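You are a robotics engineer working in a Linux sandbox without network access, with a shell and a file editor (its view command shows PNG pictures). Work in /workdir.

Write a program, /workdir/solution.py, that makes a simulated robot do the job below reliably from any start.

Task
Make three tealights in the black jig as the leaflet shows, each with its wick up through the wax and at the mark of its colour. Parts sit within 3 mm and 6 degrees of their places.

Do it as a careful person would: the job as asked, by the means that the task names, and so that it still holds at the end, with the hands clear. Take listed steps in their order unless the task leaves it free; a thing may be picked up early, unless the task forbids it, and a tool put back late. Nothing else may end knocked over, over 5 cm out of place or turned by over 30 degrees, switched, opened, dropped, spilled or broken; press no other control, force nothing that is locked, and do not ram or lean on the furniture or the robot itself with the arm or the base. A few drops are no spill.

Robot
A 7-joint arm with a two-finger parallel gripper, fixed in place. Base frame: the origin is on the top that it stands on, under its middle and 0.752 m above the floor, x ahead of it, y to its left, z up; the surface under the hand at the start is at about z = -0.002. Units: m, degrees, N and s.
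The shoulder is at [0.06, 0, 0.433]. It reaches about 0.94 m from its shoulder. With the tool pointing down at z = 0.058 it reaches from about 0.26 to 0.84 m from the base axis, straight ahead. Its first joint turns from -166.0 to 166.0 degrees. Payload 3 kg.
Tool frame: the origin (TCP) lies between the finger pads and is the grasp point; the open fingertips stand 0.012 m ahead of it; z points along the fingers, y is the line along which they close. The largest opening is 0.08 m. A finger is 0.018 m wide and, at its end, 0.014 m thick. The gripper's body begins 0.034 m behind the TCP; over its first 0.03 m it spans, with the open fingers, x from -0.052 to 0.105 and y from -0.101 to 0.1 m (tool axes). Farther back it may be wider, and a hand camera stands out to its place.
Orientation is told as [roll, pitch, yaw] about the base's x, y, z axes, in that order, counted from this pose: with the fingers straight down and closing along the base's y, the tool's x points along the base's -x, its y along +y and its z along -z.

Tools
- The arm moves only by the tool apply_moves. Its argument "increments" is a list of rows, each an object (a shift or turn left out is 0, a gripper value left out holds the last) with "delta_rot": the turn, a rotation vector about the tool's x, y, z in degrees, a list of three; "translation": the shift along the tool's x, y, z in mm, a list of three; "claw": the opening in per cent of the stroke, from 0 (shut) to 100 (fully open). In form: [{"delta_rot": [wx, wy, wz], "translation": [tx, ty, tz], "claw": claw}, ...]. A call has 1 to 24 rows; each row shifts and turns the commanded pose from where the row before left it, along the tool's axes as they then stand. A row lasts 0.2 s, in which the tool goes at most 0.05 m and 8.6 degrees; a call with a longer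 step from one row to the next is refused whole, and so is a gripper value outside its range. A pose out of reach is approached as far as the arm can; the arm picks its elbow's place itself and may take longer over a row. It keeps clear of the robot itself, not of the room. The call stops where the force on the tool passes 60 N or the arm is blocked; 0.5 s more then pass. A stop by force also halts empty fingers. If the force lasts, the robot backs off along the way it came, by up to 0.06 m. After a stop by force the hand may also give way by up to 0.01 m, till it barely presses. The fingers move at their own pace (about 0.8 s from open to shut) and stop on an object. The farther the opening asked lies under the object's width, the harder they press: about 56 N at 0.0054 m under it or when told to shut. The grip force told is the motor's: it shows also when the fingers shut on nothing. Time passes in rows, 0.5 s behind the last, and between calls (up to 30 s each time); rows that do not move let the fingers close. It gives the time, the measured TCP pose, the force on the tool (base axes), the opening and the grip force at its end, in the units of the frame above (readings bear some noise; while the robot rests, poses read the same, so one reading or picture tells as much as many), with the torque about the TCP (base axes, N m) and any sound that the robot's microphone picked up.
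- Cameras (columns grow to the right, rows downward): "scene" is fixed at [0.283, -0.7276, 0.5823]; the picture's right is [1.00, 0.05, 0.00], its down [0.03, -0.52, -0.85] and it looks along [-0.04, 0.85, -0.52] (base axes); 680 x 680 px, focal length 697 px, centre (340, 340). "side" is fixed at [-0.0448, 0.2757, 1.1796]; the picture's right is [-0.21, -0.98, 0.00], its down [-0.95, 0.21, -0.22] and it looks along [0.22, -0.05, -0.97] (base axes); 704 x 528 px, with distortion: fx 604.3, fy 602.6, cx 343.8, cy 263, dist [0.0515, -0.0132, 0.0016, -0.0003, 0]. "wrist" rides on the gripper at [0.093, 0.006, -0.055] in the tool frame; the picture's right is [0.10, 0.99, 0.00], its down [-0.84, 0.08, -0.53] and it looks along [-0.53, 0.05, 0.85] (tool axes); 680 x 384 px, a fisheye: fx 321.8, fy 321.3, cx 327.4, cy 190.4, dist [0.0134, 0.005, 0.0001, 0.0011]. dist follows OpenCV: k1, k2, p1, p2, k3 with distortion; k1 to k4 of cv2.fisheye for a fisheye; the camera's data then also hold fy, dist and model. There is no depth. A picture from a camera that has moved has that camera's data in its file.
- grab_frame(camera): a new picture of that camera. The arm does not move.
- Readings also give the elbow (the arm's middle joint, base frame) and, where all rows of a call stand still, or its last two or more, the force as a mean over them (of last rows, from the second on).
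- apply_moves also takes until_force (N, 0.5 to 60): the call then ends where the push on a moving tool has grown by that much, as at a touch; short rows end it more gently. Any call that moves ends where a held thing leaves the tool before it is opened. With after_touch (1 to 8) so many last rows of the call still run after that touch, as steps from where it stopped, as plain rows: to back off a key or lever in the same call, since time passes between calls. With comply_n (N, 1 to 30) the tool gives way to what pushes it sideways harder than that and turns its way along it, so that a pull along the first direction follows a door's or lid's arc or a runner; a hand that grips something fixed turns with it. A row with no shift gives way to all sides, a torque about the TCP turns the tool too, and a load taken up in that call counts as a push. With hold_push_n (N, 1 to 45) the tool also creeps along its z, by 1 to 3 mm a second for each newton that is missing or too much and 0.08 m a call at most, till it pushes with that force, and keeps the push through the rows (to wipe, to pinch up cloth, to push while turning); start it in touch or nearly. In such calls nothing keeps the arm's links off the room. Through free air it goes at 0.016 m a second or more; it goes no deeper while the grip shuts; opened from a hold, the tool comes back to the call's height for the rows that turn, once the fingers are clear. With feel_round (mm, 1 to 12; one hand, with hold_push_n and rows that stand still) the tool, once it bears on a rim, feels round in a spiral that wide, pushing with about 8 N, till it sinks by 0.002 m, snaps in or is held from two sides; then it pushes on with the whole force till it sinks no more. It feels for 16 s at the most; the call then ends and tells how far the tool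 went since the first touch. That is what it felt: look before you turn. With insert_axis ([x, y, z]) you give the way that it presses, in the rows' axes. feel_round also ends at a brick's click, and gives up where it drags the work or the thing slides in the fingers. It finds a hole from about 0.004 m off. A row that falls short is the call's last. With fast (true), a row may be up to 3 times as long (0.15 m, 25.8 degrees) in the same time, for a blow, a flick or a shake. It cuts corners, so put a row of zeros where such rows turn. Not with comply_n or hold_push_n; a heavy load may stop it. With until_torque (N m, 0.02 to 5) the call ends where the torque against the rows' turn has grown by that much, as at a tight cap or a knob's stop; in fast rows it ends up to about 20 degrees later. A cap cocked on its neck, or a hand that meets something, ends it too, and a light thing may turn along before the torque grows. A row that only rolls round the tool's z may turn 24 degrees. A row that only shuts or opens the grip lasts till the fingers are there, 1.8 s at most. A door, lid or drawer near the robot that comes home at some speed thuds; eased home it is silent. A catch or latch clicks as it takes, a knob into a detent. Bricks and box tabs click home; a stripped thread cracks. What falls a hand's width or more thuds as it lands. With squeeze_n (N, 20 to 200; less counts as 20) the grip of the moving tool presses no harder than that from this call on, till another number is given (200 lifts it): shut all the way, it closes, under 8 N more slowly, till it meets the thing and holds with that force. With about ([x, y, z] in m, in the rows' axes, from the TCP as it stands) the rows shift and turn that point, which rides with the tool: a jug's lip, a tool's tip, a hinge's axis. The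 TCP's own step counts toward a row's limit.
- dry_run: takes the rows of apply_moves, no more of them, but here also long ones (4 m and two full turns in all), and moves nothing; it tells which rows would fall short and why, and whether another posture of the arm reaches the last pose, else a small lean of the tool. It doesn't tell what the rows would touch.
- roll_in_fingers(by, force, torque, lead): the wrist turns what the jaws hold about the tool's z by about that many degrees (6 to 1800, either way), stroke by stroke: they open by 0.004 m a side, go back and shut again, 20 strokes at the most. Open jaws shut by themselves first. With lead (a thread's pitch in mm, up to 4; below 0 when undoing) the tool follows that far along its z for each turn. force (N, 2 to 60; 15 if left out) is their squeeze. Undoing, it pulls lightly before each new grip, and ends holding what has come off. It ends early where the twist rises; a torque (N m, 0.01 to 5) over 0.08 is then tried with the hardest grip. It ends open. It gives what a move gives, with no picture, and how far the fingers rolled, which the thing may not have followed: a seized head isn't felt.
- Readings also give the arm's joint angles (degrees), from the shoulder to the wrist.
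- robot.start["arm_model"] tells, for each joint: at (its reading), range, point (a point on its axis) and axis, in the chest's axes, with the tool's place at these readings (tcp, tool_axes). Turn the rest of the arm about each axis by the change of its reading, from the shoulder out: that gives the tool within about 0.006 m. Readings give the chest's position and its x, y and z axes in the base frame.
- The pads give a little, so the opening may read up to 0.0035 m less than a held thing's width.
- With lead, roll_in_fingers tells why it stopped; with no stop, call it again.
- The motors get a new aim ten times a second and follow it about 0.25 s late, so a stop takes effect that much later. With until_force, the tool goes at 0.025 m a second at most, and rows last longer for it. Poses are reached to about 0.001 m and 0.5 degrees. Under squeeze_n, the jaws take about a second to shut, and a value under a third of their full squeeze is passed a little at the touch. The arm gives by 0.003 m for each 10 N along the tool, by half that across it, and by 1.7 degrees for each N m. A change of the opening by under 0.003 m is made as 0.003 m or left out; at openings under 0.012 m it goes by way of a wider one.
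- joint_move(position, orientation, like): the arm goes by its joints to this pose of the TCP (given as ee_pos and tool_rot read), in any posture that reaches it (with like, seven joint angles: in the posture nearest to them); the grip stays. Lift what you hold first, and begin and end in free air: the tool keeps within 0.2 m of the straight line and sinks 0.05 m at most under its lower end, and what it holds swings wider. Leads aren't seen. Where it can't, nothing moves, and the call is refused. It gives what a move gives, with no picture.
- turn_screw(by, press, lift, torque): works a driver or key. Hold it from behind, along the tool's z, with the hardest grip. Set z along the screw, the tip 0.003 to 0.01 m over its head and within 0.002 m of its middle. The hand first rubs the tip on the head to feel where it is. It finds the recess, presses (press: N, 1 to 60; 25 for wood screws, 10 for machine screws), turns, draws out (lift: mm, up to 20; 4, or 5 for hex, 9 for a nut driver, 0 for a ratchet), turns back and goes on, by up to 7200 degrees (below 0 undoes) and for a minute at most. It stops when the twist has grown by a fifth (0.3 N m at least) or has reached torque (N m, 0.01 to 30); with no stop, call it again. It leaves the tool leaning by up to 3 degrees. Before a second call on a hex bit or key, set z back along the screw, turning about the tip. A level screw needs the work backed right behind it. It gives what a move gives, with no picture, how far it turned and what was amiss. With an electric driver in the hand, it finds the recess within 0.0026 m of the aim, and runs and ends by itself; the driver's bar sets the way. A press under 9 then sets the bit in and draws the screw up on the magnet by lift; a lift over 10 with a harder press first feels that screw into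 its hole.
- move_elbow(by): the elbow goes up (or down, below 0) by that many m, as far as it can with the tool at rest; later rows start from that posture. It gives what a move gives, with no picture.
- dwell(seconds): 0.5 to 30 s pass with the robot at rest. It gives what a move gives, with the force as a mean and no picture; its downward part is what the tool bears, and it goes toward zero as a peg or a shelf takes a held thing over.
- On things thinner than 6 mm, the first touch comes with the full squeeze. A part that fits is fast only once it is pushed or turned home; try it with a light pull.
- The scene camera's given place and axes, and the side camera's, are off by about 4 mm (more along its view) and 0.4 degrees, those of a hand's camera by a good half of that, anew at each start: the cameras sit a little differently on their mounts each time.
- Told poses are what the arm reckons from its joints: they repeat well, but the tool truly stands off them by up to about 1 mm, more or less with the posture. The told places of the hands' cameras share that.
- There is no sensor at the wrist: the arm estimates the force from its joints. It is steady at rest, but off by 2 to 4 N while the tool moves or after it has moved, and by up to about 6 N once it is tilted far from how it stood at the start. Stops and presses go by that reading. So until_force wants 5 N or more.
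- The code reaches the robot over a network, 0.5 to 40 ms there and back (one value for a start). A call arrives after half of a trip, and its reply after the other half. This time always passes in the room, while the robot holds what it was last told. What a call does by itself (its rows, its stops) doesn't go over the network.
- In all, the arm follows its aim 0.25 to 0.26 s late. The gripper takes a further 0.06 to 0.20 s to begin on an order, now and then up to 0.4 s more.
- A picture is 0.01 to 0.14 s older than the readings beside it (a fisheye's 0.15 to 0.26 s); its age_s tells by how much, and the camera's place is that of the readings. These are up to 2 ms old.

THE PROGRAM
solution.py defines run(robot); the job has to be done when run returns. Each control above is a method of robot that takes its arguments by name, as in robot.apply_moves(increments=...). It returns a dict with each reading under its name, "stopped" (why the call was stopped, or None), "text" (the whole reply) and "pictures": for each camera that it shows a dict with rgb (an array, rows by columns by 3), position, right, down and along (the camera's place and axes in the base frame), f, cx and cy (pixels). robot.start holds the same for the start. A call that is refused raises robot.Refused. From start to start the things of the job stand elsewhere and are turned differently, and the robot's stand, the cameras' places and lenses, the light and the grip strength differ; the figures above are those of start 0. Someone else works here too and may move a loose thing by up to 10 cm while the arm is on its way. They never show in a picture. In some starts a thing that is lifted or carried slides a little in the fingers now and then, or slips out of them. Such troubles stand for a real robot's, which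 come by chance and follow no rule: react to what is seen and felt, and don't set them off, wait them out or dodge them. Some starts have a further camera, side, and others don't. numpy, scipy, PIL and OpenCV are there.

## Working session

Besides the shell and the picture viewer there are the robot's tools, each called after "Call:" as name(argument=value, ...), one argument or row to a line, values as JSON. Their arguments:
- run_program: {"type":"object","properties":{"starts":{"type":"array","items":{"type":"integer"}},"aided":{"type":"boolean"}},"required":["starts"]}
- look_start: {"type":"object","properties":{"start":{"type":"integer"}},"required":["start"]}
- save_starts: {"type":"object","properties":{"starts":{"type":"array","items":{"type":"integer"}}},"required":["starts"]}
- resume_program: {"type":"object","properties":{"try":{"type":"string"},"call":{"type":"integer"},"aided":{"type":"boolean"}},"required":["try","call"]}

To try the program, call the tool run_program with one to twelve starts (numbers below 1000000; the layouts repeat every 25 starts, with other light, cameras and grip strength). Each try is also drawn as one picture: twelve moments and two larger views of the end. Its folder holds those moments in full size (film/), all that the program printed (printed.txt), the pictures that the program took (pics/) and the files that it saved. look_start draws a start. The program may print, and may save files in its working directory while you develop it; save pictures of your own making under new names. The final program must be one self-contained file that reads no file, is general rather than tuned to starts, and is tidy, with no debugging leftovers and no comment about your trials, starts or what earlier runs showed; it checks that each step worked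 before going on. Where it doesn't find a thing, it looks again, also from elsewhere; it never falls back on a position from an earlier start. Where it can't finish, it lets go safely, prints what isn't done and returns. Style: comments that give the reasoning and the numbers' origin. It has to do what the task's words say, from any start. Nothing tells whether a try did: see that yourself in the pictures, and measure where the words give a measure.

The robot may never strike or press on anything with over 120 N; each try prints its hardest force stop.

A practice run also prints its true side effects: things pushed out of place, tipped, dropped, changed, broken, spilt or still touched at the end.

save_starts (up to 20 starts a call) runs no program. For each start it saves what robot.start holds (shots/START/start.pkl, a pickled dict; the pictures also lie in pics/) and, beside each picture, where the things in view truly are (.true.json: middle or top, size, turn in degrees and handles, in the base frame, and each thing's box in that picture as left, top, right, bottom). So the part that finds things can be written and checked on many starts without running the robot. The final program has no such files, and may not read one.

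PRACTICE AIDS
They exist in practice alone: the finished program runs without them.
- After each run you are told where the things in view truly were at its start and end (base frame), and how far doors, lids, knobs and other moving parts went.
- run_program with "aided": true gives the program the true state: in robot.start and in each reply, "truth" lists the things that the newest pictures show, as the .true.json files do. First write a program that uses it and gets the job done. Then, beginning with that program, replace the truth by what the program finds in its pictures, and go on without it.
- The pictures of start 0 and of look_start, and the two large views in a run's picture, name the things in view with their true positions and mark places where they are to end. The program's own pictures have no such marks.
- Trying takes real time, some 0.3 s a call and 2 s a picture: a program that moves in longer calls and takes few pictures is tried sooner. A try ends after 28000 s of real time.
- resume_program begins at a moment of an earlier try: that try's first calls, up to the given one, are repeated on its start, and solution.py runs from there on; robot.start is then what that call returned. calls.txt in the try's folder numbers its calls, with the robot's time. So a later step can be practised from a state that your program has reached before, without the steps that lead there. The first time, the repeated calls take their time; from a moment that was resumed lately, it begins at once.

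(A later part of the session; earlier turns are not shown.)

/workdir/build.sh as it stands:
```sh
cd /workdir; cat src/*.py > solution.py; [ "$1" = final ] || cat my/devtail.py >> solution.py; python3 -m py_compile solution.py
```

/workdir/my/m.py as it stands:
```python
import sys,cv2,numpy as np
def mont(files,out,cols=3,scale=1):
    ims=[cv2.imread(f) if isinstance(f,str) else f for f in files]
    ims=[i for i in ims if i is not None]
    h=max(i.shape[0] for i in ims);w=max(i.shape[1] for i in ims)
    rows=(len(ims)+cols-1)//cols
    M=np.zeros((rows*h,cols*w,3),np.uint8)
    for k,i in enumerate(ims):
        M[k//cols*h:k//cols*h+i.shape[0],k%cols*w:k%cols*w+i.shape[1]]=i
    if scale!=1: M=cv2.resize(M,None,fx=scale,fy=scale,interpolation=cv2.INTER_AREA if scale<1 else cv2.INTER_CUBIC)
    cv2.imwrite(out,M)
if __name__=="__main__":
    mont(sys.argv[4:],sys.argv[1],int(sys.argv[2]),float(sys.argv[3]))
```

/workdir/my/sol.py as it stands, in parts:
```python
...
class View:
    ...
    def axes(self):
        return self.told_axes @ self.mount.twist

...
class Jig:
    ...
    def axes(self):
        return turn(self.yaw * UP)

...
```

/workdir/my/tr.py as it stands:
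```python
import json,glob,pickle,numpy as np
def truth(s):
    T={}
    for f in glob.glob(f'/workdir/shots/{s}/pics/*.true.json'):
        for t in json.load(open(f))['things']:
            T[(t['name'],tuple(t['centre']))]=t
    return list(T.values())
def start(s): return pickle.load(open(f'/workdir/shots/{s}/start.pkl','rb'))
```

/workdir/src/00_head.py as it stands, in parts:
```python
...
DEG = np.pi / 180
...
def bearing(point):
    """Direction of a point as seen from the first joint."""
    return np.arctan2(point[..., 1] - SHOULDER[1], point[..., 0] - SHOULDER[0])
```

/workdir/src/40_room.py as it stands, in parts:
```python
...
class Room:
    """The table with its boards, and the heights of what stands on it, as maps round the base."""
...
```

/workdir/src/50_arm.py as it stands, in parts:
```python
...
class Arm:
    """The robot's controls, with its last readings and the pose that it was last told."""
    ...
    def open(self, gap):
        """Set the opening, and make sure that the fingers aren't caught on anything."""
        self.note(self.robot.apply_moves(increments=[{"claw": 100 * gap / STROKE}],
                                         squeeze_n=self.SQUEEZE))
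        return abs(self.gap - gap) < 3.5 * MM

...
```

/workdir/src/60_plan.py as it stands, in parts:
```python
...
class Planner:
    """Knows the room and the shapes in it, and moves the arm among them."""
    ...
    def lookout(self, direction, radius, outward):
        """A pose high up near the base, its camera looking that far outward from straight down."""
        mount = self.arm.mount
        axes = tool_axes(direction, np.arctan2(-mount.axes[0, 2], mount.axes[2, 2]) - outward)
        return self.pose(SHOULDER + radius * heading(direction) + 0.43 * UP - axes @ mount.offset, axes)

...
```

```bash
cd /workdir; cat src/40_room.py src/50_arm.py src/60_plan.py src/70_job.py; cat my/devtail.py my/dev.py
```

```text
# ---------------------------------------------------------------------------------
# The room: what the arm has to keep clear of
# ---------------------------------------------------------------------------------

def stereo_points(left, right):
    """Points on the textured surfaces that two views with a like line of sight both show."""
    focal, rows, columns, span = 260.0, 340, 720, 192
    across = unit(right.place - left.place)
    ahead = left.axes[:, 2] + right.axes[:, 2]
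    ahead = unit(ahead - (ahead @ across) * across)
    row, column = np.indices((rows, columns + span))
    rays = (ahead + across * (column[..., None] - span - columns / 2) / focal
            + np.cross(ahead, across) * (row[..., None] - rows / 2) / focal)
    images, usable = [], []
    for view in (left, right):
        pixels = view.project(view.place + rays)
        image = sample(view.rgb, pixels).astype(np.float32)
        images.append(np.uint8(np.log(image / 20 + 1) * 97))  # the exposure drops out of slopes
        usable.append(cv2.erode(sample(view.usable, pixels, cv2.INTER_NEAREST), np.ones((7, 7))))
    shift = cv2.StereoSGBM_create(0, span, 5, P1=500, P2=2500, disp12MaxDiff=1, uniquenessRatio=15,
                                  speckleWindowSize=100, speckleRange=1).compute(*images) / 16
    other = np.stack([column - shift, row], -1)

    # Keep a match only where both pictures have the same clear pattern along the baseline.
    a, b = (cv2.Scharr(cv2.GaussianBlur(image.astype(np.float32), (0, 0), 1), -1, 1, 0) / 32
            for image in images)
    b = sample(b, other)
    ab, aa, bb = (cv2.blur(np.sum(p * q, -1), (7, 7)) for p, q in ((a, b), (a, a), (b, b)))
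    good = ((shift > 10) & (2 * ab > 0.8 * (aa + bb)) & (np.sum(a * b, -1) > 20)
            & (usable[0] > 0) & (sample(usable[1], other, cv2.INTER_NEAREST) > 0))
    depth = focal * np.linalg.norm(right.place - left.place) / shift[good]
    return left.place + rays[good] * depth[:, None]


class Room:
    """The table with its boards, and the heights of what stands on it, as maps round the base."""

    REACH, CELL, FINE, LAYERS = 1.1, 10 * MM, 2.5 * MM, 60
    OWN_SPACE = 0.52  # the arm starts anywhere within this radius, so no wall is nearer

    def __init__(self):
        self.tops = np.full(level_grid(SHOULDER, self.REACH, self.CELL).shape[:2], -1.0)
        self.table = self.bare = self.on_table = self.field = None

    def index(self, points, cell):
        cells = (points[..., :2] - SHOULDER[:2] + self.REACH) / cell
        return tuple(np.moveaxis(np.round(np.clip(cells, 0, 2 * self.REACH / cell)), -1, 0).astype(int))

    def find_table(self, views, jig, grey):
        """The table lies a jig's height under the jig's top, and has the colour seen round it."""
        self.table = jig.centre[2] - JIG_SIZE[2] * jig.scale
        around = np.array([jig.point(*p[:2]) for p in rectangle(0, 0, JIG_SIZE + 0.06, 1)])
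        around[:, 2] = self.table
        green = chroma(median_colour(views, around)) - grey
        grid = level_grid(SHOULDER + (self.table + BOARD_HEIGHT) * UP, self.REACH, self.FINE)
        votes = np.zeros(grid.shape[:2])
        for view in views:
            window = tuple(slice(*ends) for ends in self.index(view.place + [[-0.8], [0.8]], self.FINE))
            pixels = view.project(grid[window])
            tint = sample(chroma(cv2.GaussianBlur(view.rgb, (0, 0), 1)), pixels) - grey
            tint = (tint @ [1, 1j]) / (green @ [1, 1j])  # 0 for grey, 1 for the table's green
            alike = (tint.real > 0.4) & (tint.real < 2.2) & (np.abs(tint.imag) < 0.6)
            votes[window] += ((alike - 0.5) * view.shows(grid[window], pixels)
                              / np.sum((grid[window] - view.place) ** 2, -1) ** 3)
        bare = cv2.morphologyEx(np.uint8(votes > 0), cv2.MORPH_OPEN, np.ones((5, 5)))
        _, labels, stats, _ = cv2.connectedComponentsWithStats(bare)
        wide = bare & (stats[:, cv2.CC_STAT_AREA] * self.FINE ** 2 > 0.02)[labels]
        hull = cv2.convexHull(cv2.findNonZero(wide))
        self.on_table = cv2.fillConvexPoly(np.zeros_like(bare), hull, 1) > 0
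        # What isn't bare table counts as board, unless it is as small as a part.
        boards = cv2.dilate(cv2.erode(1 - bare, np.ones((25, 25))), np.ones((51, 51)))
        self.bare = cv2.erode(bare | (1 - boards), np.ones((3, 3))) > 0

    def add_stereo(self, views):
        """Raise the height map by what neighbouring views of a series agree on."""
        for left, right in zip(views, views[1:]):
            if (0.04 < np.linalg.norm(left.place - right.place) < 0.2
                    and left.axes[:, 2] @ right.axes[:, 2] > np.cos(25 * DEG)):
                voxels, counts = np.unique(np.round(stereo_points(left, right) / self.CELL),
                                           axis=0, return_counts=True)
                points = voxels[counts >= 4] * self.CELL
                np.maximum.at(self.tops, self.index(points, self.CELL), points[:, 2])

    def rebuild(self, known):
        """Work out the distances to the clutter. Known shapes are left out: they are exact."""
        grid = level_grid(SHOULDER, self.REACH, self.CELL)
        for shape in known:
            grid[..., 2] = shape.centre[2]
            self.tops[(shape.distance(grid) < 25 * MM) & (self.tops < self.table + 0.085)] = -1
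        tops = np.where(self.tops > self.table + 25 * MM, self.tops, -1)
        tops[np.all((grid > PLATE[0] - 0.02)[..., :2] & (grid < PLATE[1] + 0.02)[..., :2], -1)] = -1
        tops = ndimage.grey_closing(tops, 7)  # blank paper between the leaflet's drawings
        # Beyond the table's edge there may be a wall or a rack.
        tops[~self.on_table[self.index(grid, self.FINE)]
             & (np.linalg.norm((grid - SHOULDER)[..., :2], axis=-1) > self.OWN_SPACE)] = np.inf
        free = np.arange(self.LAYERS) * self.CELL > tops[..., None] + MM
        self.field = (ndimage.distance_transform_edt(free) * self.CELL).astype(np.float32)

    def floor(self, points):
        return self.table + BOARD_HEIGHT * ~self.bare[self.index(points, self.FINE)]

    def distance(self, points):
        """From points to the clutter or the robot's stand, less what those are unsure by."""
        cells = (points - SHOULDER + [self.REACH, self.REACH, 0]) / self.CELL
        clutter = ndimage.map_coordinates(self.field, np.moveaxis(cells, -1, 0), order=1, mode="nearest")
        plate = np.linalg.norm(points - np.clip(points, *PLATE), axis=-1)
        column = np.linalg.norm(points - np.clip(points, SHOULDER, SHOULDER + 0.45 * UP), axis=-1)
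        pole = np.linalg.norm(points[..., :2] - POLE, axis=-1)
        return np.min([clutter - 10 * MM, plate - 5 * MM,
                       column - COLUMN_RADIUS - 10 * MM, pole - POLE_RADIUS - 10 * MM], 0)


# ---------------------------------------------------------------------------------
# The arm
# ---------------------------------------------------------------------------------

class Kinematics:
    """Forward and inverse kinematics from the robot's own model, for many poses at once."""

    def __init__(self, start):
        model = start["arm_model"]
        chest, chest_axes = np.array(start["chest position"]), np.array(start["chest axes"])
        self.zero = np.radians(model["at"])
        self.low, self.high = np.radians(model["range"]).T
        self.pivots = chest + np.array(model["point"]) @ chest_axes
        self.spindles = unit(np.array(model["axis"]) @ chest_axes)
        self.tcp = chest + np.array(model["tcp"]) @ chest_axes
        self.tool = Rotation.from_matrix((np.array(model["tool_axes"]) @ chest_axes).T).as_matrix()

    def forward(self, joints):
        """The TCP, the tool's axes, and a point on each joint's axis with its direction."""
        turned, shift = np.tile(np.eye(3), (len(joints), 1, 1)), np.zeros((len(joints), 3))
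        pivots, spindles = [], []
        for pivot, spindle, angle in zip(self.pivots, self.spindles, (joints - self.zero).T):
            pivots.append(turned @ pivot + shift)
            spindles.append(turned @ spindle)
            cross, angle = np.cross(np.eye(3), spindle), angle[:, None, None]
            turned = turned @ (np.eye(3) + np.sin(angle) * cross + (1 - np.cos(angle)) * (cross @ cross))
            shift = pivots[-1] - turned @ pivot
        return turned @ self.tcp + shift, turned @ self.tool, np.stack(pivots, 1), np.stack(spindles, 1)

    def solve(self, tcp, axes, joints):
        """Damped least squares from the given joints; gives the joints and which got there."""
        low, high = self.low + 4 * DEG, self.high - 4 * DEG
        low[3] = 38 * DEG  # the arm is straight at 27 degrees, and then can't go in lines
        for _ in range(40):
            at, at_axes, pivots, spindles = self.forward(joints)
            askew = Rotation.from_matrix(axes @ at_axes.transpose(0, 2, 1)).as_rotvec()
            error = np.hstack([tcp - at, 0.3 * askew])[..., None]
            slopes = np.concatenate([np.cross(spindles, at[:, None] - pivots), 0.3 * spindles], 2)
            pull = (slopes @ error)[..., 0]
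            slopes[((joints <= low) & (pull < 0)) | ((joints >= high) & (pull > 0))] = 0
            square = slopes.transpose(0, 2, 1) @ slopes + 2e-4 * np.eye(6)
            step = (slopes @ np.linalg.solve(square, error))[..., 0]
            step *= 0.3 / np.maximum(np.abs(step).max(1, keepdims=True), 0.3)
            joints = np.clip(joints + step, low, high)
        return joints, np.linalg.norm(error[..., 0], axis=1) < 0.5 * MM

    def first_guess(self, tcp, axes, twist=0):
        """Elbow up, facing the pose; twist (-1, 0, 1) turns the forearm aside, for close work."""
        yaw = np.arctan2(-axes[:, 0, 1], axes[:, 1, 1])
        joints = np.tile(np.radians([40 * twist, 25, -25 * twist, 135, 70 * twist, 30, 0]), (len(tcp), 1))
        joints[:, 0] += bearing(tcp)
        middle = (self.low[6] + self.high[6]) / 2
        joints[:, 6] = middle + np.angle(np.exp(1j * (bearing(tcp) - yaw - 50 * DEG * twist - middle)))
        return joints

    def strain(self, joints):
        """A cost for postures that are twisted, nearly stretched, or close to a joint's end."""
        spare = np.minimum(joints - self.low, self.high - joints)
        spare[:, 3] = np.minimum(1.5 * spare[:, 3], (joints[:, 3] - 30 * DEG) / 1.5)
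        return (0.4 * np.abs(joints[:, [2, 4]]).sum(1)
                + 2 * np.sum(np.maximum(1 - spare / (15 * DEG), 0) ** 2, 1))


class Arm:
    """The robot's controls, with its last readings and the pose that it was last told."""

    SQUEEZE = 20  # N, the least there is: the cups are thin and the wax is soft
    TOUCH = 7     # N; the force reading wanders by up to 4 N on the move

    def __init__(self, robot):
        self.robot = robot
        self.note(robot.start)
        self.aim, self.aim_axes = self.tcp, self.axes
        self.mount = Mount(robot.start["pictures"]["wrist"], self.tcp, self.axes)

    def note(self, reply):
        self.tcp = np.array(reply["ee_pos"])
        self.axes = Rotation.from_euler("xyz", reply["tool_rot"], degrees=True).as_matrix() @ TOOL_DOWN
        self.joints = np.radians(reply["joint angles"])
        self.gap = reply["finger_gap"]
        return reply["stopped"]

    def look(self):
        return View(self.robot.grab_frame(camera="wrist")["pictures"]["wrist"], self.mount, self.gap)

    def swing(self, tcp, axes, joints):
        """Go by the joints to a pose, in the given posture."""
        angles = Rotation.from_matrix(axes @ TOOL_DOWN).as_euler("xyz", degrees=True)
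        try:
            stopped = self.note(self.robot.joint_move(
                position=tcp.tolist(), orientation=angles.tolist(), like=np.degrees(joints).tolist()))
        except self.robot.Refused as refusal:
            raise Trouble(f"a move was refused: {refusal}") from refusal
        self.aim, self.aim_axes = (self.tcp, self.axes) if stopped else (tcp, axes)
        if stopped:
            raise Trouble(f"a move was stopped: {stopped}")

    def slide(self, tcp, guarded=True):
        """Go in a straight line, if guarded only as far as a touch. Tells whether it got there."""
        way = tcp - self.aim
        count = int(np.clip(np.ceil(np.linalg.norm(way) / (4 * MM if guarded else 12 * MM)), 1, 24))
        rows = [{"translation": (self.aim_axes.T @ way / count / MM).tolist()}] * count
        stopped = self.note(self.robot.apply_moves(
            increments=rows, **({"until_force": self.TOUCH} if guarded else {})))
        # Rows count from the commanded pose, which a stop leaves about where the tool is.
        arrived = not stopped and np.linalg.norm(self.tcp - tcp) < 4 * MM
        self.aim = tcp if arrived else self.tcp
        return arrived

    def open(self, gap):
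        """Set the opening, and make sure that the fingers aren't caught on anything."""
        self.note(self.robot.apply_moves(increments=[{"claw": 100 * gap / STROKE}],
                                         squeeze_n=self.SQUEEZE))
        return abs(self.gap - gap) < 3.5 * MM

    def shut(self):
        self.open(0.0)


# ---------------------------------------------------------------------------------
# Planning: postures, viewpoints, grips and paths that keep clear of everything
# ---------------------------------------------------------------------------------

def balls(xs, ys, zs, radius):
    return lattice(xs, ys, zs, [radius]) * MM


# The hand as balls (x, y, z, radius in the tool's axes), from its data and side views of it.
FINGER = np.vstack([balls([-9, -4.5, 0, 4.5, 9], [0, 7, 14], [12], 0),
                    balls([-5, 5], [4, 10], [6, -2], 5),
                    balls([-5, 5], [12], [-12], 7), balls([-4, 4], [18], [-25], 9)])
HAND = np.vstack([balls([0], np.linspace(-86, 86, 13), [-52], 20),     # palm
                  balls([0], np.linspace(-75, 75, 7), [-85], 32),
                  balls([-42], [-12, 12], [-68, -88], 14),              # box on its back
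                  balls([0], [-75, -45, 45, 75], [-125], 35),           # handle and cable
                  balls([0], [0], [-135, -175, -215, -250], 50)])       # last two joints


@dataclass
class Pose:
    tcp: np.ndarray
    axes: np.ndarray
    joints: np.ndarray


class Planner:
    """Knows the room and the shapes in it, and moves the arm among them."""

    def __init__(self, arm, room, shapes):
        self.arm, self.room, self.shapes = arm, room, shapes
        self.kinematics = Kinematics(arm.robot.start)
        body = arm.mount.offset - 13 * MM * arm.mount.axes[:, 2]
        self.hand = np.vstack([HAND, [*body, 22 * MM], balls([45, 65], [0], [-82], 15)])

    def clearance(self, centres, radii, shapes):
        """The least room round each set of balls."""
        gaps = [self.room.distance(centres) - radii]
        gaps += [shape.distance(centres) - radii - 1.5 * MM for shape in shapes]
        # The floor's height is known best, so a millimetre over it is worth several elsewhere.
        gaps.append(4 * (centres[..., 2] - radii - self.room.floor(centres) - 0.5 * MM))
        return np.min(gaps, (0, 2))

    def hand_clearance(self, tcp, axes, gap, shapes, load=()):
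        finger = FINGER + [0, gap / 2, 0, 0]
        hand = np.vstack([self.hand, finger, finger * [1, -1, 1, 1], *load])
        centres = tcp[:, None] + hand[:, :3] @ axes.transpose(0, 2, 1)
        return self.clearance(centres, hand[:, 3], shapes)

    def forearm_clearance(self, joints):
        _, _, pivots, spindles = self.kinematics.forward(joints)
        wrist, back, side = pivots[:, 5], -spindles[:, 4], spindles[:, 5]
        centres = [wrist + along * back + across * side for along, across in
                   ((0, 0), (0, 0.06), (0, -0.06), (0.08, 0.05), (0.08, -0.05), (0.16, 0), (0.24, 0))]
        return self.clearance(np.stack(centres, 1), 0.05, [])

    def postures(self, tcp, axes):
        """For each pose the best joints and their cost, which is infinite where there are none."""
        best, cost = np.zeros((len(tcp), 7)), np.full(len(tcp), np.inf)
        for twist in (0, -1, 1):
            todo = np.flatnonzero(cost > 0.8)
            if len(todo):
                guess = self.kinematics.first_guess(tcp[todo], axes[todo], twist)
                joints, reached = self.kinematics.solve(tcp[todo], axes[todo], guess)
                strain = self.kinematics.strain(joints) + tightness(self.forearm_clearance(joints))
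                better = reached & (strain < cost[todo])
                best[todo[better]], cost[todo[better]] = joints[better], strain[better]
        return best, cost

    def pose(self, tcp, axes, like=None):
        """The pose with joints near the given ones; None if it is out of reach."""
        guess = self.kinematics.first_guess(tcp[None], axes[None]) if like is None else like[None]
        joints, reached = self.kinematics.solve(tcp[None], axes[None], guess)
        return Pose(tcp, axes, joints[0]) if reached[0] else None

    def lookout(self, direction, radius, outward):
        """A pose high up near the base, its camera looking that far outward from straight down."""
        mount = self.arm.mount
        axes = tool_axes(direction, np.arctan2(-mount.axes[0, 2], mount.axes[2, 2]) - outward)
        return self.pose(SHOULDER + radius * heading(direction) + 0.43 * UP - axes @ mount.offset, axes)

    def viewpoints(self, target, distance, count, varied=False):
        """Poses that look at a point from different sides, or (varied) with the hand turned anew."""
        mount = self.arm.mount
        yaw, lean, roll, right, down = DEG * lattice(
            np.arange(-90, 181, 30), [-20, 0, 15, 30, 45], [-20, 0, 20] if varied else [0],
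            [0] if varied else [-26, 0, 26], [-5] if varied else [-15, 3]).T
        axes = tool_axes(bearing(target) + yaw, lean, roll)
        rays = unit(np.column_stack([np.tan(right), np.tan(down), np.ones(len(yaw))])) @ mount.axes.T
        sights = np.einsum("nij,nj->ni", axes, rays)
        tcp = target - distance * sights - axes @ mount.offset
        on_sight = target - np.linspace(0.25, 1, 10)[:, None, None] * distance * sights
        cost = (4 * (1 + sights[:, 2]) + 0.2 * np.abs(yaw) + tightness(self.room.distance(on_sight).min(0))
                + tightness(self.hand_clearance(tcp, axes, self.arm.gap, self.shapes()) - 15 * MM))
        keep = np.flatnonzero(np.isfinite(cost) & (sights[:, 2] < -np.cos(56 * DEG)))
        tcp, axes, sights = tcp[keep], axes[keep], sights[keep]
        joints, strain = self.postures(tcp, axes)
        cost, chosen, last = cost[keep] + strain, [], self.arm.joints
        while len(chosen) < count and np.isfinite(cost).any():
            i = np.argmin(cost + 0.4 * np.abs(joints - last).max(1))
            chosen.append(Pose(tcp[i], axes[i], joints[i]))
            last = joints[i]
            if varied:
                cost[np.sum(axes * axes[i], (1, 2)) > 1 + 2 * np.cos(45 * DEG)] = np.inf
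            else:
                cost[sights @ sights[i] > np.cos(22 * DEG)] = np.inf
        return chosen

    def travel(self, goal, load=()):
        """Swing to a pose: directly if that is clear, else rising higher on the way."""
        arm = self.arm
        start = Pose(arm.tcp, arm.axes, arm.joints)

        def raised(pose, height):
            inward = unit((SHOULDER - pose.tcp) * [1, 1, 0])
            spare = np.linalg.norm((pose.tcp - SHOULDER)[:2]) - 0.4  # 0.4 m is mid reach
            return self.pose(pose.tcp + height * (UP + 2 * spare * inward), pose.axes, pose.joints)

        def routes():
            yield []
            for height in (0.04, 0.1, 0.2):
                first, second = raised(start, height), raised(goal, height)
                yield from ([first], [second], [first, second])
            hubs = [self.lookout(bearing(pose.tcp), 0.25, 40 * DEG) for pose in (start, goal)]
            yield [pose for pose in (first, *hubs, second) if pose]

        def room_at(joints):
            tcp, axes = self.kinematics.forward(joints)[:2]
            return min(self.hand_clearance(tcp, axes, arm.gap, self.shapes(), load).min(),
                       self.forearm_clearance(joints).min())

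        def between(a, b, step):
            return np.linspace(a.joints, b.joints, 2 + int(np.abs((b.joints - a.joints) / step).max()))

        wanted = min(20 * MM, room_at(np.array([start.joints, goal.joints])) - 2 * MM)
        for route in routes():
            legs = list(zip([start, *route], [*route, goal]))
            if all(route) and room_at(np.vstack([between(*leg, 2 * DEG) for leg in legs])) >= wanted:
                break
        else:
            raise Trouble("no clear path")
        for a, b in legs:
            # Short swings keep the arm on the line through joint space that was checked.
            for joints in between(a, b, np.radians([50, 40, 40, 50, 60, 60, 110]))[1:-1]:
                tcp, axes = self.kinematics.forward(joints[None])[:2]
                arm.swing(tcp[0], axes[0], joints)
            arm.swing(b.tcp, b.axes, b.joints)


def tightness(clearance):
    """A cost that starts at 15 mm of room, and is infinite with none."""
    return np.where(clearance < 0, np.inf, 2 * np.maximum(1 - clearance / (15 * MM), 0) ** 2)


class Job:
    def __init__(self, robot):
        self.arm, self.room = Arm(robot), Room()
        self.planner = Planner(self.arm, self.room, self.shapes)
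        self.jig = None
        self.parts = []

    def shapes(self):
        return [self.jig, *self.parts]

    def look_from(self, poses):
        views = []
        for pose in poses:
            self.planner.travel(pose)
            views.append(self.arm.look())
        return views

    def sweep(self):
        """Look outward and downward all round, high over the clutter and close to the base."""
        step, first, last = 22 * DEG, -6, 5  # the pole stands beyond the last step
        here = int(np.clip(round(bearing(self.arm.tcp) / step), first, last))
        stops = ([(k, 0.25, 42 * DEG) for k in range(here, last + 1)]
                 + [(k, 0.22, 4 * DEG) for k in range(last, first - 1, -1)]
                 + [(k, 0.25, 42 * DEG) for k in range(first, here + 1)])
        views = []
        for k, radius, outward in stops:
            pose = self.planner.lookout(k * step, radius, outward)
            self.arm.swing(pose.tcp, pose.axes, pose.joints)
            views.append(self.arm.look())
        return views

    def survey(self):
        self.arm.shut()
        views = self.sweep()
        self.jig = find_jig(views)
        self.colours, self.tints = read_marks(self.jig, best_views(views, self.jig.centre, 4))
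        self.room.find_table(views, self.jig, self.tints[""])
        self.room.add_stereo(views)
        self.room.rebuild(self.shapes())
        close = self.look_from(self.planner.viewpoints(self.jig.centre, 0.19, 9, varied=True))
        far = []
        for direction in np.arange(-8, 8) * 16 * DEG:
            target = SHOULDER + 0.66 * heading(direction) + 0.02 * UP
            if self.room.distance(target[None])[0] > 0.03:
                far += self.look_from(self.planner.viewpoints(target, 0.34, 1))
        log(len(views), len(close), len(far))
        r = self.arm.robot
        log(r.dry_run(increments=[{"translation": [0, 0, 10]}]))
        log(r.dry_run(increments=[{"translation": [0, 0, 10]}, {"translation": [-600, 0, 10]}]))


def run(robot):
    Job(robot).survey()

import time as _time, traceback as _tb, pickle as _pk
_f=open('log.txt','w')
np.set_printoptions(linewidth=200,suppress=True,precision=1)
def log(*a): print(*a,file=_f,flush=True)
_gaps=[]
_look=Arm.look
def _l(self):
    v=_look(self); v.number=len(_gaps); _gaps.append(self.gap); return v
Arm.look=_l
_run=run
def run(robot):
    t=_time.process_time()
    try: _run(robot)
    except Exception: log(_tb.format_exc()); print('CRASH',_tb.format_exc()[-600:])
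    log('cpu',_time.process_time()-t)
    d=dict(robot.start); d['pictures']={'wrist':{k:v for k,v in d['pictures']['wrist'].items() if k!='rgb'}}
    _pk.dump(dict(gaps=_gaps,start=d),open('info.pkl','wb'))
import glob,json,os,sys,time,pickle,re
import numpy as np,cv2
sys.path.insert(0,'/workdir/my')
from m import mont
import tr
np.set_printoptions(linewidth=200,suppress=True,precision=3)
src=''.join(open(f).read() for f in sorted(glob.glob('/workdir/src/*.py')))
if 'PLATE =' not in src: src+='\nPLATE=np.array([[-.2,-.135,.068],[.15,.217,.102]])\n'
open('/workdir/my/sol.py','w').write(src)
import sol
from sol import *
def truth(s):
    T={}
    for k in [s%25,s%25+25]:
        for t in tr.truth(k): T.setdefault((t['name'],round(t['centre'][0]*100+.05),round(t['centre'][1]*100+.05)),t)
    return list(T.values())
def mount_of(d):
    R=Rotation.from_euler('xyz',d['tool_rot'],degrees=True).as_matrix()@TOOL_DOWN
    return Mount(d['pictures']['wrist'],np.array(d['ee_pos']),R)
def old_views(s,tag='r1'):
    m=mount_of(tr.start(s))
    return [View(l['pic'],m,.08) for l in pickle.load(open(f'/workdir/runs/005_start{s}/log.pkl','rb')) if l['tag'] in tag]
def draw(view,shapes,centre=None,w=50,k=4,mask=True):
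    im=view.rgb[...,::-1].copy()
    if mask: im[view.usable==0]=im[view.usable==0]*[1,.7,.7]
    c=np.array([0,0]);size=(680*k,384*k)
    if centre is not None: c=np.round(view.project(centre)).astype(int)-w; size=(2*w*k,2*w*k)
    im=cv2.warpAffine(im,np.array([[k,0,-c[0]*k],[0,k,-c[1]*k]],float),size,flags=cv2.INTER_CUBIC)
    for s in shapes:
        px,n,h,wt=view.trace(s.outline(view.place))
        for p in px[wt>0]: cv2.circle(im,tuple(int(a) for a in np.round((p-c)*k)),1 if k>1 else 0,(255,0,255),-1)
    return im
```

```bash
cd /workdir; for s in 27 41; do echo == $s; tail -n 8 runs/006_start$s/calls.txt | cut -c1-330; cat runs/006_start$s/log.txt | tail -5; done; cat my/kin.py | head -60
```

```text
== 27
1 4.6 s apply_moves
2 6.8 s joint_move
3 6.8 s grab_frame
4 8.2 s joint_move
5 8.2 s grab_frame
  File "solution.py", line 819, in swing
    raise Trouble(f"a move was refused: {refusal}") from refusal
<run_path>.Trouble: a move was refused: it found no way there; nothing moved

cpu 0.09265423899999997
== 41
8 11.7 s joint_move
9 11.7 s grab_frame
10 13.1 s joint_move
11 13.1 s grab_frame
12 14.4 s joint_move
13 14.5 s grab_frame
14 15.8 s joint_move
15 15.9 s grab_frame
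  File "solution.py", line 819, in swing
    raise Trouble(f"a move was refused: {refusal}") from refusal
<run_path>.Trouble: a move was refused: it found no way there; nothing moved

cpu 0.252853322
import numpy as np
from scipy.spatial.transform import Rotation
class Kinematics:
    def __init__(self, start):
        model = start["arm_model"]
        chest, axes = np.array(start["chest position"]), np.array(start["chest axes"])
        self.zero = np.radians(model["at"])
        self.low, self.high = np.radians(model["range"]).T
        self.points = chest + np.array(model["point"]) @ axes
        self.axes = np.array(model["axis"]) @ axes
        self.axes/=np.linalg.norm(self.axes,axis=1)[:,None]
        self.tcp = chest + np.array(model["tcp"]) @ axes
        self.tool = (np.array(model["tool_axes"]) @ axes).T
    def forward(self, q):
        R = np.tile(np.eye(3), (len(q), 1, 1)); t = np.zeros((len(q), 3))
        points, axes = [], []
        for j in range(7):
            points.append(R @ self.points[j] + t); axes.append(R @ self.axes[j])
            K=np.cross(np.eye(3),self.axes[j]); a=(q[:,j]-self.zero[j])[:,None,None]
            R = R @ (np.eye(3)+np.sin(a)*K+(1-np.cos(a))*(K@K))
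            t = points[-1] - R @ self.points[j]
        return R @ self.tcp + t, R @ self.tool, np.stack(points, 1), np.stack(axes, 1)
    def solve(self, p, R, q, rounds=60, margin=np.radians(4)):
        q=q.copy()
        for k in range(rounds):
            at,Rat,points,axes=self.forward(q)
            err=np.hstack([p-at,0.3*Rotation.from_matrix(R@Rat.transpose(0,2,1)).as_rotvec()])
            J=np.concatenate([np.cross(axes,at[:,None]-points),0.3*axes],2)
            g=(J@err[...,None])[...,0]
            J=J*~(((q<=self.low+margin)&(g<0))|((q>=self.high-margin)&(g>0)))[...,None]
            step=(J@np.linalg.solve(J.transpose(0,2,1)@J+3e-4*np.eye(6),err[...,None]))[...,0]
            step*=np.minimum(1,0.3/(np.abs(step).max(1)+1e-9))[:,None]
            q=np.clip(q+step,self.low+margin,self.high-margin)
        return q,np.linalg.norm(err,axis=1)<5e-4
```

```bash
cd /workdir/my; cat > t6.py <<'E'
from dev import *
class R: pass
for s in (27,41,46,38):
    info=pickle.load(open(f'/workdir/runs/006_start{s}/info.pkl','rb'))
    r=R(); r.start=info['start']
    arm=Arm(r); pl=Planner(arm,Room(),lambda:[])
    here=round(bearing(arm.tcp)/(22*DEG))
    print(s,'here',here,'pics',len(info['gaps']),arm.mount.offset,np.degrees(np.arctan2(-arm.mount.axes[0,2],arm.mount.axes[2,2])))
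    for k,rad,o in [(0,.25,42),(4,.25,42),(5,.25,42),(5,.22,4),(0,.22,4),(-6,.22,4),(5,.25,17)]:
        p=pl.lookout(k*22*DEG,rad,o*DEG)
        print('  ',k,rad,o,p.tcp,np.degrees(p.joints).round())
print(np.degrees(pl.kinematics.low),np.degrees(pl.kinematics.high))
E
python3 t6.py
```

```text
27 here 3 pics 2 [ 0.087 -0.004 -0.05 ] 30.879246645186697
   0 0.25 42 [0.406 0.004 0.398] [  1. -41.  -0. 165.  -0.  46.   1.]
   4 0.25 42 [0.068 0.345 0.398] [ 89. -41.  -0. 165.  -0.  46.   1.]
   5 0.25 42 [-0.062  0.323  0.398] [111. -41.  -0. 165.  -0.  46.   1.]
   5 0.22 4 [-0.038  0.257  0.346] [111. -25.   0. 155.   0.  77.   0.]
   0 0.22 4 [0.335 0.004 0.346] [  1. -25.   0. 155.   0.  77.   0.]
   -6 0.22 4 [-0.121 -0.207  0.346] [-131.  -25.    0.  155.    0.   77.    0.]
   5 0.25 17 [-0.054  0.302  0.36 ] [111. -26.   0. 154.   0.  66.   1.]
41 here -2 pics 7 [ 0.094 -0.002 -0.053] 34.415473036237366
   0 0.25 42 [0.41  0.002 0.389] [  0. -38.  -0. 162.  -0.  48.   0.]
   4 0.25 42 [0.071 0.35  0.389] [ 88. -38.  -0. 162.  -0.  48.   0.]
   5 0.25 42 [-0.061  0.328  0.389] [110. -38.  -0. 162.  -0.  48.   0.]
   5 0.22 4 [-0.035  0.257  0.336] [110. -21.   0. 153.   0.  78.   0.]
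   0 0.22 4 [0.334 0.002 0.336] [  0. -21.   0. 153.   0.  78.   0.]
   -6 0.22 4 [-0.122 -0.204  0.336] [-132.  -21.    0.  153.    0.   78.    0.]
   5 0.25 17 [-0.052  0.303  0.351] [110. -23.   0. 153.   0.  68.   0.]
46 here 1 pics 4 [ 0.087 -0.    -0.049] 35.150680551133156
   0 0.25 42 [0.402 0.    0.392] [  0. -39.  -0. 163.  -0.  50.   0.]
   4 0.25 42 [0.072 0.342 0.392] [ 88. -39.  -0. 163.  -0.  50.   0.]
   5 0.25 42 [-0.057  0.322  0.392] [110. -39.  -0. 163.  -0.  50.   0.]
   5 0.22 4 [-0.032  0.253  0.343] [110. -22.  -0. 153.   0.  80.   0.]
   0 0.22 4 [0.329 0.    0.343] [  0. -22.  -0. 153.   0.  80.   0.]
   -6 0.22 4 [-0.12  -0.2    0.343] [-132.  -22.    0.  153.    0.   80.    0.]
   5 0.25 17 [-0.049  0.298  0.356] [110. -24.  -0. 153.   0.  70.   0.]
38 here -1 pics 6 [ 0.086  0.002 -0.053] 35.23332521517575
   0 0.25 42 [ 0.402 -0.002  0.387] [ -0. -39.  -0. 163.   0.  49.  -0.]
   4 0.25 42 [0.074 0.341 0.387] [ 88. -39.   0. 163.   0.  49.  -0.]
   5 0.25 42 [-0.055  0.322  0.387] [110. -39.   0. 163.   0.  49.  -0.]
   5 0.22 4 [-0.03   0.251  0.34 ] [110. -22.  -0. 154.  -0.  79.  -0.]
   0 0.22 4 [ 0.326 -0.002  0.34 ] [ -0. -22.  -0. 154.  -0.  79.  -0.]
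   -6 0.22 4 [-0.119 -0.197  0.34 ] [-132.  -22.   -0.  154.   -0.   79.   -0.]
   5 0.25 17 [-0.046  0.297  0.353] [110. -24.  -0. 153.  -0.  69.  -0.]
[-164.  -99. -164.    6. -164.  -33. -209.] [164.  99. 164. 174. 164. 179. 119.]
```

```bash
cd /workdir; sed -i 's/step, first, last = 22 \* DEG, -6, 5 /step, first, last = 22 * DEG, -6, 4 /' src/70_job.py; sh build.sh; grep -n "first, last =" solution.py
```

```text
1019:        step, first, last = 22 * DEG, -6, 4  # the pole stands beyond the last step
```

Call:
run_program(
  starts=[27,41,46,38],
  aided=true,
)

```text
start 27: the program ran to its end; ended at 69 s after 66 calls; force stops 0; side effects: none; picture: runs/007_start27/film.png
truly, at the start (base frame, m): wicking jig middle [0.199, 0.465, 0.009], turned 34.0 degrees; steel candle cup middle [0.324, 0.21, 0.018], turned 26.0 degrees; waxed wick middle [0.109, 0.65, 0.026], turned -88.0 degrees; red wax blank middle [0.241, 0.683, 0.017], turned -45.0 degrees; steel candle cup middle [0.13, 0.817, 0.018], turned -86.0 degrees; waxed wick middle [0.243, 0.807, 0.026], turned -69.0 degrees; yellow wax blank middle [0.317, 0.288, 0.014], turned -8.0 degrees; steel candle cup middle [0.319, 0.581, 0.008], turned 96.0 degrees; waxed wick middle [0.304, 0.698, 0.026], turned 73.0 degrees; green wax blank middle [0.148, 0.269, 0.012], turned 94.0 degrees; wax blank board middle [0.298, 0.147, 0.002], turned -88.0 degrees; yellow t-shirt middle [0.536, 0.499, 0.042], its own corners (two of the hem, then the upper outer ends) [[0.437, 0.537, -0.002], [0.469, 0.52, -0.002], [0.441, 0.455, 0.027], [0.442, 0.469, 0.001]], the middle of its top edge [0.595, 0.48, 0.075], 12% lying open
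truly, at the end (base frame, m): wicking jig middle [0.199, 0.465, 0.009], turned 34.0 degrees; steel candle cup middle [0.324, 0.21, 0.018], turned 26.0 degrees; waxed wick middle [0.109, 0.65, 0.026], turned -88.0 degrees; red wax blank middle [0.241, 0.683, 0.017], turned -45.0 degrees; steel candle cup middle [0.13, 0.817, 0.018], turned -86.0 degrees; waxed wick middle [0.243, 0.807, 0.026], turned -69.0 degrees; yellow wax blank middle [0.317, 0.288, 0.014], turned -8.0 degrees; steel candle cup middle [0.319, 0.581, 0.008], turned 96.0 degrees; waxed wick middle [0.304, 0.698, 0.026], turned 73.0 degrees; green wax blank middle [0.148, 0.269, 0.012], turned 94.0 degrees; cup and wick board middle [0.187, 0.716, 0.002], turned -82.0 degrees; wax blank board middle [0.298, 0.147, 0.002], turned -88.0 degrees; yellow t-shirt middle [0.536, 0.499, 0.042], its own corners (two of the hem, then the upper outer ends) [[0.437, 0.537, -0.002], [0.469, 0.52, -0.002], [0.441, 0.455, 0.027], [0.442, 0.469, 0.001]], the middle of its top edge [0.595, 0.48, 0.075], 12% lying open; mould half middle [-0.065, 0.649, 0.044], turned 28.0 degrees
CRASH Traceback (most recent call last):
  File "solution.py", line 1066, in run
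    try: _run(robot)
         ~~~~^^^^^^^
  File "solution.py", line 1052, in run
    Job(robot).survey()
    ~~~~~~~~~~~~~~~~~^^
  File "solution.py", line 1039, in survey
    close = self.look_from(self.planner.viewpoints(self.jig.centre, 0.19, 9, varied=True))
  File "solution.py", line 1013, in look_from
    self.planner.travel(pose)
    ~~~~~~~~~~~~~~~~~~~^^^^^^
  File "solution.py", line 986, in travel
    raise Trouble("no clear path")
<run_path>.Trouble: no clear path

start 41: the program ran to its end; ended at 80 s after 75 calls; force stops 0; side effects: none; picture: runs/007_start41/film.png
truly, at the start (base frame, m): wicking jig middle [0.183, -0.221, 0.008], turned 133.0 degrees; steel candle cup middle [0.352, 0.06, 0.019], turned -81.0 degrees; waxed wick middle [0.27, 0.064, 0.016], turned 82.0 degrees; red wax blank middle [-0.082, -0.312, 0.017], turned -169.0 degrees; steel candle cup middle [0.146, -0.337, 0.019], turned 102.0 degrees; waxed wick middle [0.477, 0.039, 0.026], turned -158.0 degrees; yellow wax blank middle [0.562, -0.042, 0.017], turned -77.0 degrees; steel candle cup middle [0.404, -0.049, 0.019], turned -87.0 degrees; waxed wick middle [0.428, -0.132, 0.026], turned -87.0 degrees; green wax blank middle [-0.059, -0.445, 0.017], turned -112.0 degrees; yellow t-shirt middle [0.461, -0.347, 0.042], its own corners (two of the hem, then the upper outer ends) [[0.425, -0.247, -0.002], [0.433, -0.282, -0.002], [0.366, -0.303, 0.027], [0.377, -0.295, 0.0]], the middle of its top edge [0.485, -0.404, 0.075], 12% lying open; tealight leaflet middle [0.136, -0.623, 0.129], turned -135.0 degrees
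truly, at the end (base frame, m): wicking jig middle [0.183, -0.221, 0.008], turned 133.0 degrees; steel candle cup middle [0.352, 0.06, 0.019], turned -81.0 degrees; waxed wick middle [0.27, 0.064, 0.016], turned 82.0 degrees; red wax blank middle [-0.082, -0.312, 0.017], turned -169.0 degrees; steel candle cup middle [0.146, -0.337, 0.019], turned 102.0 degrees; waxed wick middle [0.477, 0.039, 0.026], turned -158.0 degrees; yellow wax blank middle [0.562, -0.042, 0.017], turned -77.0 degrees; steel candle cup middle [0.404, -0.049, 0.019], turned -87.0 degrees; waxed wick middle [0.428, -0.132, 0.026], turned -87.0 degrees; green wax blank middle [-0.059, -0.445, 0.017], turned -112.0 degrees; wax blank board middle [-0.007, -0.348, 0.002], turned -130.0 degrees; yellow t-shirt middle [0.461, -0.347, 0.042], its own corners (two of the hem, then the upper outer ends) [[0.425, -0.247, -0.002], [0.433, -0.282, -0.002], [0.366, -0.303, 0.027], [0.377, -0.295, 0.0]], the middle of its top edge [0.485, -0.404, 0.075], 12% lying open; tealight leaflet middle [0.136, -0.623, 0.129], turned -135.0 degrees; cup and wick board middle [0.459, -0.015, 0.002], turned -139.0 degrees; mould half middle [-0.122, -0.572, 0.047], turned 58.0 degrees
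CRASH raceback (most recent call last):
  File "solution.py", line 1066, in run
    try: _run(robot)
         ~~~~^^^^^^^
  File "solution.py", line 1052, in run
    Job(robot).survey()
    ~~~~~~~~~~~~~~~~~^^
  File "solution.py", line 1044, in survey
    far += self.look_from(self.planner.viewpoints(target, 0.34, 1))
           ~~~~~~~~~~~~~~^^^^^^^^^^^^^^^^^^^^^^^^^^^^^^^^^^^^^^^^^^
  File "solution.py", line 1013, in look_from
    self.planner.travel(pose)
    ~~~~~~~~~~~~~~~~~~~^^^^^^
  File "solution.py", line 986, in travel
    raise Trouble("no clear path")
<run_path>.Trouble: no clear path

start 46: the program ran to its end; ended at 74 s after 77 calls; force stops 0; side effects: none; picture: runs/007_start46/film.png
truly, at the start (base frame, m): wicking jig middle [0.395, 0.358, 0.008], turned -28.0 degrees; steel candle cup middle [0.287, 0.549, 0.017], turned 92.0 degrees; waxed wick middle [0.221, 0.67, -0.001], turned 85.0 degrees; red wax blank middle [0.337, 0.227, 0.016], turned 56.0 degrees; steel candle cup middle [0.288, 0.246, 0.017], turned 20.0 degrees; waxed wick middle [0.365, 0.633, 0.026], turned 56.0 degrees; yellow wax blank middle [0.407, 0.727, 0.016], turned 32.0 degrees; steel candle cup middle [0.46, 0.719, 0.017], turned 155.0 degrees; waxed wick middle [0.447, 0.548, 0.026], turned 161.0 degrees; green wax blank middle [0.403, 0.174, 0.016], turned -141.0 degrees; tealight leaflet middle [0.594, 0.071, 0.127], turned -95.0 degrees; wax blank board middle [0.317, 0.122, 0.0], turned -101.0 degrees; yellow t-shirt middle [0.637, 0.411, 0.04], its own corners (two of the hem, then the upper outer ends) [[0.545, 0.464, -0.004], [0.574, 0.443, -0.004], [0.536, 0.383, 0.025], [0.539, 0.396, -0.002]], the middle of its top edge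 [0.693, 0.383, 0.073], 12% lying open
truly, at the end (base frame, m): wicking jig middle [0.395, 0.358, 0.008], turned -28.0 degrees; steel candle cup middle [0.287, 0.549, 0.017], turned 92.0 degrees; waxed wick middle [0.221, 0.67, -0.001], turned 85.0 degrees; red wax blank middle [0.337, 0.227, 0.016], turned 56.0 degrees; steel candle cup middle [0.288, 0.246, 0.017], turned 20.0 degrees; waxed wick middle [0.365, 0.633, 0.026], turned 56.0 degrees; yellow wax blank middle [0.407, 0.727, 0.016], turned 32.0 degrees; steel candle cup middle [0.46, 0.719, 0.017], turned 155.0 degrees; waxed wick middle [0.447, 0.548, 0.026], turned 161.0 degrees; green wax blank middle [0.403, 0.174, 0.016], turned -141.0 degrees; mould half middle [0.143, 0.46, 0.048], turned 99.0 degrees; cup and wick board middle [0.399, 0.646, 0.0], turned -103.0 degrees

start 38: the program ran to its end; ended at 76 s after 76 calls; force stops 0; side effects: none; picture: runs/007_start38/film.png
truly, at the start (base frame, m): wicking jig middle [0.467, 0.112, 0.005], turned 90.0 degrees; steel candle cup middle [0.632, 0.384, 0.004], turned -64.0 degrees; waxed wick middle [0.565, 0.303, 0.012], turned 178.0 degrees; red wax blank middle [0.764, 0.121, 0.013], turned -8.0 degrees; steel candle cup middle [0.257, -0.056, 0.015], turned 19.0 degrees; waxed wick middle [0.769, 0.251, 0.023], turned -59.0 degrees; yellow wax blank middle [0.353, -0.22, 0.013], turned 176.0 degrees; steel candle cup middle [0.787, 0.351, 0.015], turned 21.0 degrees; waxed wick middle [0.697, 0.174, 0.023], turned 55.0 degrees; green wax blank middle [0.352, -0.064, 0.013], turned -107.0 degrees; tealight leaflet middle [0.445, -0.344, 0.124], turned -139.0 degrees; wax blank board middle [0.307, -0.102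, -0.003], turned -133.0 degrees; mould half middle [0.65, 0.05, 0.044], turned -18.0 degrees
truly, at the end (base frame, m): wicking jig middle [0.467, 0.112, 0.005], turned 90.0 degrees; steel candle cup middle [0.632, 0.384, 0.004], turned -64.0 degrees; waxed wick middle [0.565, 0.303, 0.012], turned 178.0 degrees; red wax blank middle [0.764, 0.121, 0.013], turned -8.0 degrees; steel candle cup middle [0.257, -0.056, 0.015], turned 19.0 degrees; waxed wick middle [0.769, 0.251, 0.023], turned -59.0 degrees; yellow wax blank middle [0.353, -0.22, 0.013], turned 176.0 degrees; steel candle cup middle [0.787, 0.351, 0.015], turned 21.0 degrees; waxed wick middle [0.697, 0.174, 0.023], turned 55.0 degrees; green wax blank middle [0.352, -0.064, 0.013], turned -107.0 degrees; cup and wick board middle [0.768, 0.286, -0.003], turned -138.0 degrees
```

```bash
cd /workdir; cat runs/007_start46/log.txt | cut -c1-1500; ls runs/007_start46 runs/007_start46/pics | head -20; tail -1 runs/007_start27/log.txt
```

```text
23 9 1
{'stopped': None, 'text': 'every row is in reach', 'every row is in reach': '', 'truth': [{'name': 'wicking jig', 'centre': [0.395, 0.358, 0.008], 'size': [0.23, 0.094, 0.026], 'yaw': -28.0, 'tilt': 0, 'foot_top_z': [-0.006, 0.021]}, {'name': 'steel candle cup', 'centre': [0.287, 0.549, 0.017], 'size': [0.041, 0.041, 0.025], 'yaw': 92.0, 'tilt': 0, 'foot_top_z': [0.005, 0.03]}, {'name': 'waxed wick', 'centre': [0.221, 0.67, -0.001], 'size': [0.016, 0.016, 0.042], 'yaw': 85.0, 'tilt': 99, 'foot_top_z': [-0.015, 0.013]}, {'name': 'red wax blank', 'centre': [0.337, 0.227, 0.016], 'size': [0.038, 0.038, 0.022], 'yaw': 56.0, 'tilt': 0, 'foot_top_z': [0.005, 0.027]}, {'name': 'steel candle cup', 'centre': [0.288, 0.246, 0.017], 'size': [0.041, 0.041, 0.025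], 'yaw': 20.0, 'tilt': 0, 'foot_top_z': [0.005, 0.03]}, {'name': 'waxed wick', 'centre': [0.365, 0.633, 0.026], 'size': [0.016, 0.016, 0.042], 'yaw': 56.0, 'tilt': 0, 'foot_top_z': [0.005, 0.046]}, {'name': 'yellow wax blank', 'centre': [0.407, 0.727, 0.016], 'size': [0.038, 0.038, 0.022], 'yaw': 32.0, 'tilt': 0, 'foot_top_z': [0.005, 0.027]}, {'name': 'steel candle cup', 'centre': [0.46, 0.719, 0.017], 'size': [0.041, 0.041, 0.025], 'yaw': 155.0, 'tilt': 0, 'foot_top_z': [0.005, 0.03]}, {'name': 'waxed wick', 'centre': [0.447, 0.548, 0.026], 'size': [0.016, 0.016, 0.042], 'yaw': 161.0, 'tilt': 0, 'foot_top_z': [0.005, 0.046]}, {'name': 'green wax blank', 'centre': [0.403, 0.174, 0.016], 'size': [0.038, 0.038, 0.022], 'yaw': -141
{'stopped': None, 'text': 'would fall short: row 2 (row 2: the arm is stretched; short by 0.547 m and 0.0 degrees; no clear posture reaches the last pose from here)', 'would fall short': 'row 2 (row 2: the arm is stretched; short by 0.547 m and 0.0 degrees; no clear posture reaches the last pose from here)', 'truth': [{'name': 'wicking jig', 'centre': [0.395, 0.358, 0.008], 'size': [0.23, 0.094, 0.026], 'yaw': -28.0, 'tilt': 0, 'foot_top_z': [-0.006, 0.021]}, {'name': 'steel candle cup', 'centre': [0.287, 0.549, 0.017], 'size': [0.041, 0.041, 0.025], 'yaw': 92.0, 'tilt': 0, 'foot_top_z': [0.005, 0.03]}, {'name': 'waxed wick', 'centre': [0.221, 0.67, -0.001], 'size': [0.016, 0.016, 0.042], 'yaw': 85.0, 'tilt': 99, 'foot_top_z': [-0.015, 0.013]}, {'name': 'red wax blank', 'centre': [0.337, 0.227, 0.016], 'size': [0.038, 0.038, 0.022], 'yaw': 56.0, 'tilt': 0, 'foot_top_z': [0.005, 0.027]}, {'name': 'steel candle cup', 'centre': [0.288, 0.246, 0.017], 'size': [0.041, 0.041, 0.025], 'yaw': 20.0, 'tilt': 0, 'foot_top_z': [0.005, 0.03]}, {'name': 'waxed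 wick', 'centre': [0.365, 0.633, 0.026], 'size': [0.016, 0.016, 0.042], 'yaw': 56.0, 'tilt': 0, 'foot_top_z': [0.005, 0.046]}, {'name': 'yellow wax blank', 'centre': [0.407, 0.727, 0.016], 'size': [0.038, 0.038, 0.022], 'yaw': 32.0, 'tilt': 0, 'foot_top_z': [0.005, 0.027]}, {'name': 'steel candle cup', 'centre': [0.46, 0.719, 0.017], 'size': [0.041, 0.041, 0.025], 'yaw': 155.0, 'tilt': 0, 'foot_top_z': [0.005, 0.03]}, {'name': 'waxed 
cpu 8.770900371
runs/007_start46:
calls.txt
film
film.png
info.pkl
log.txt
pics
printed.txt
solution.py

runs/007_start46/pics:
000_scene.json
000_scene.png
000_side.json
000_side.png
000_wrist.json
000_wrist.png
003_wrist.json
003_wrist.png
006_wrist.json
cpu 9.035412128
```

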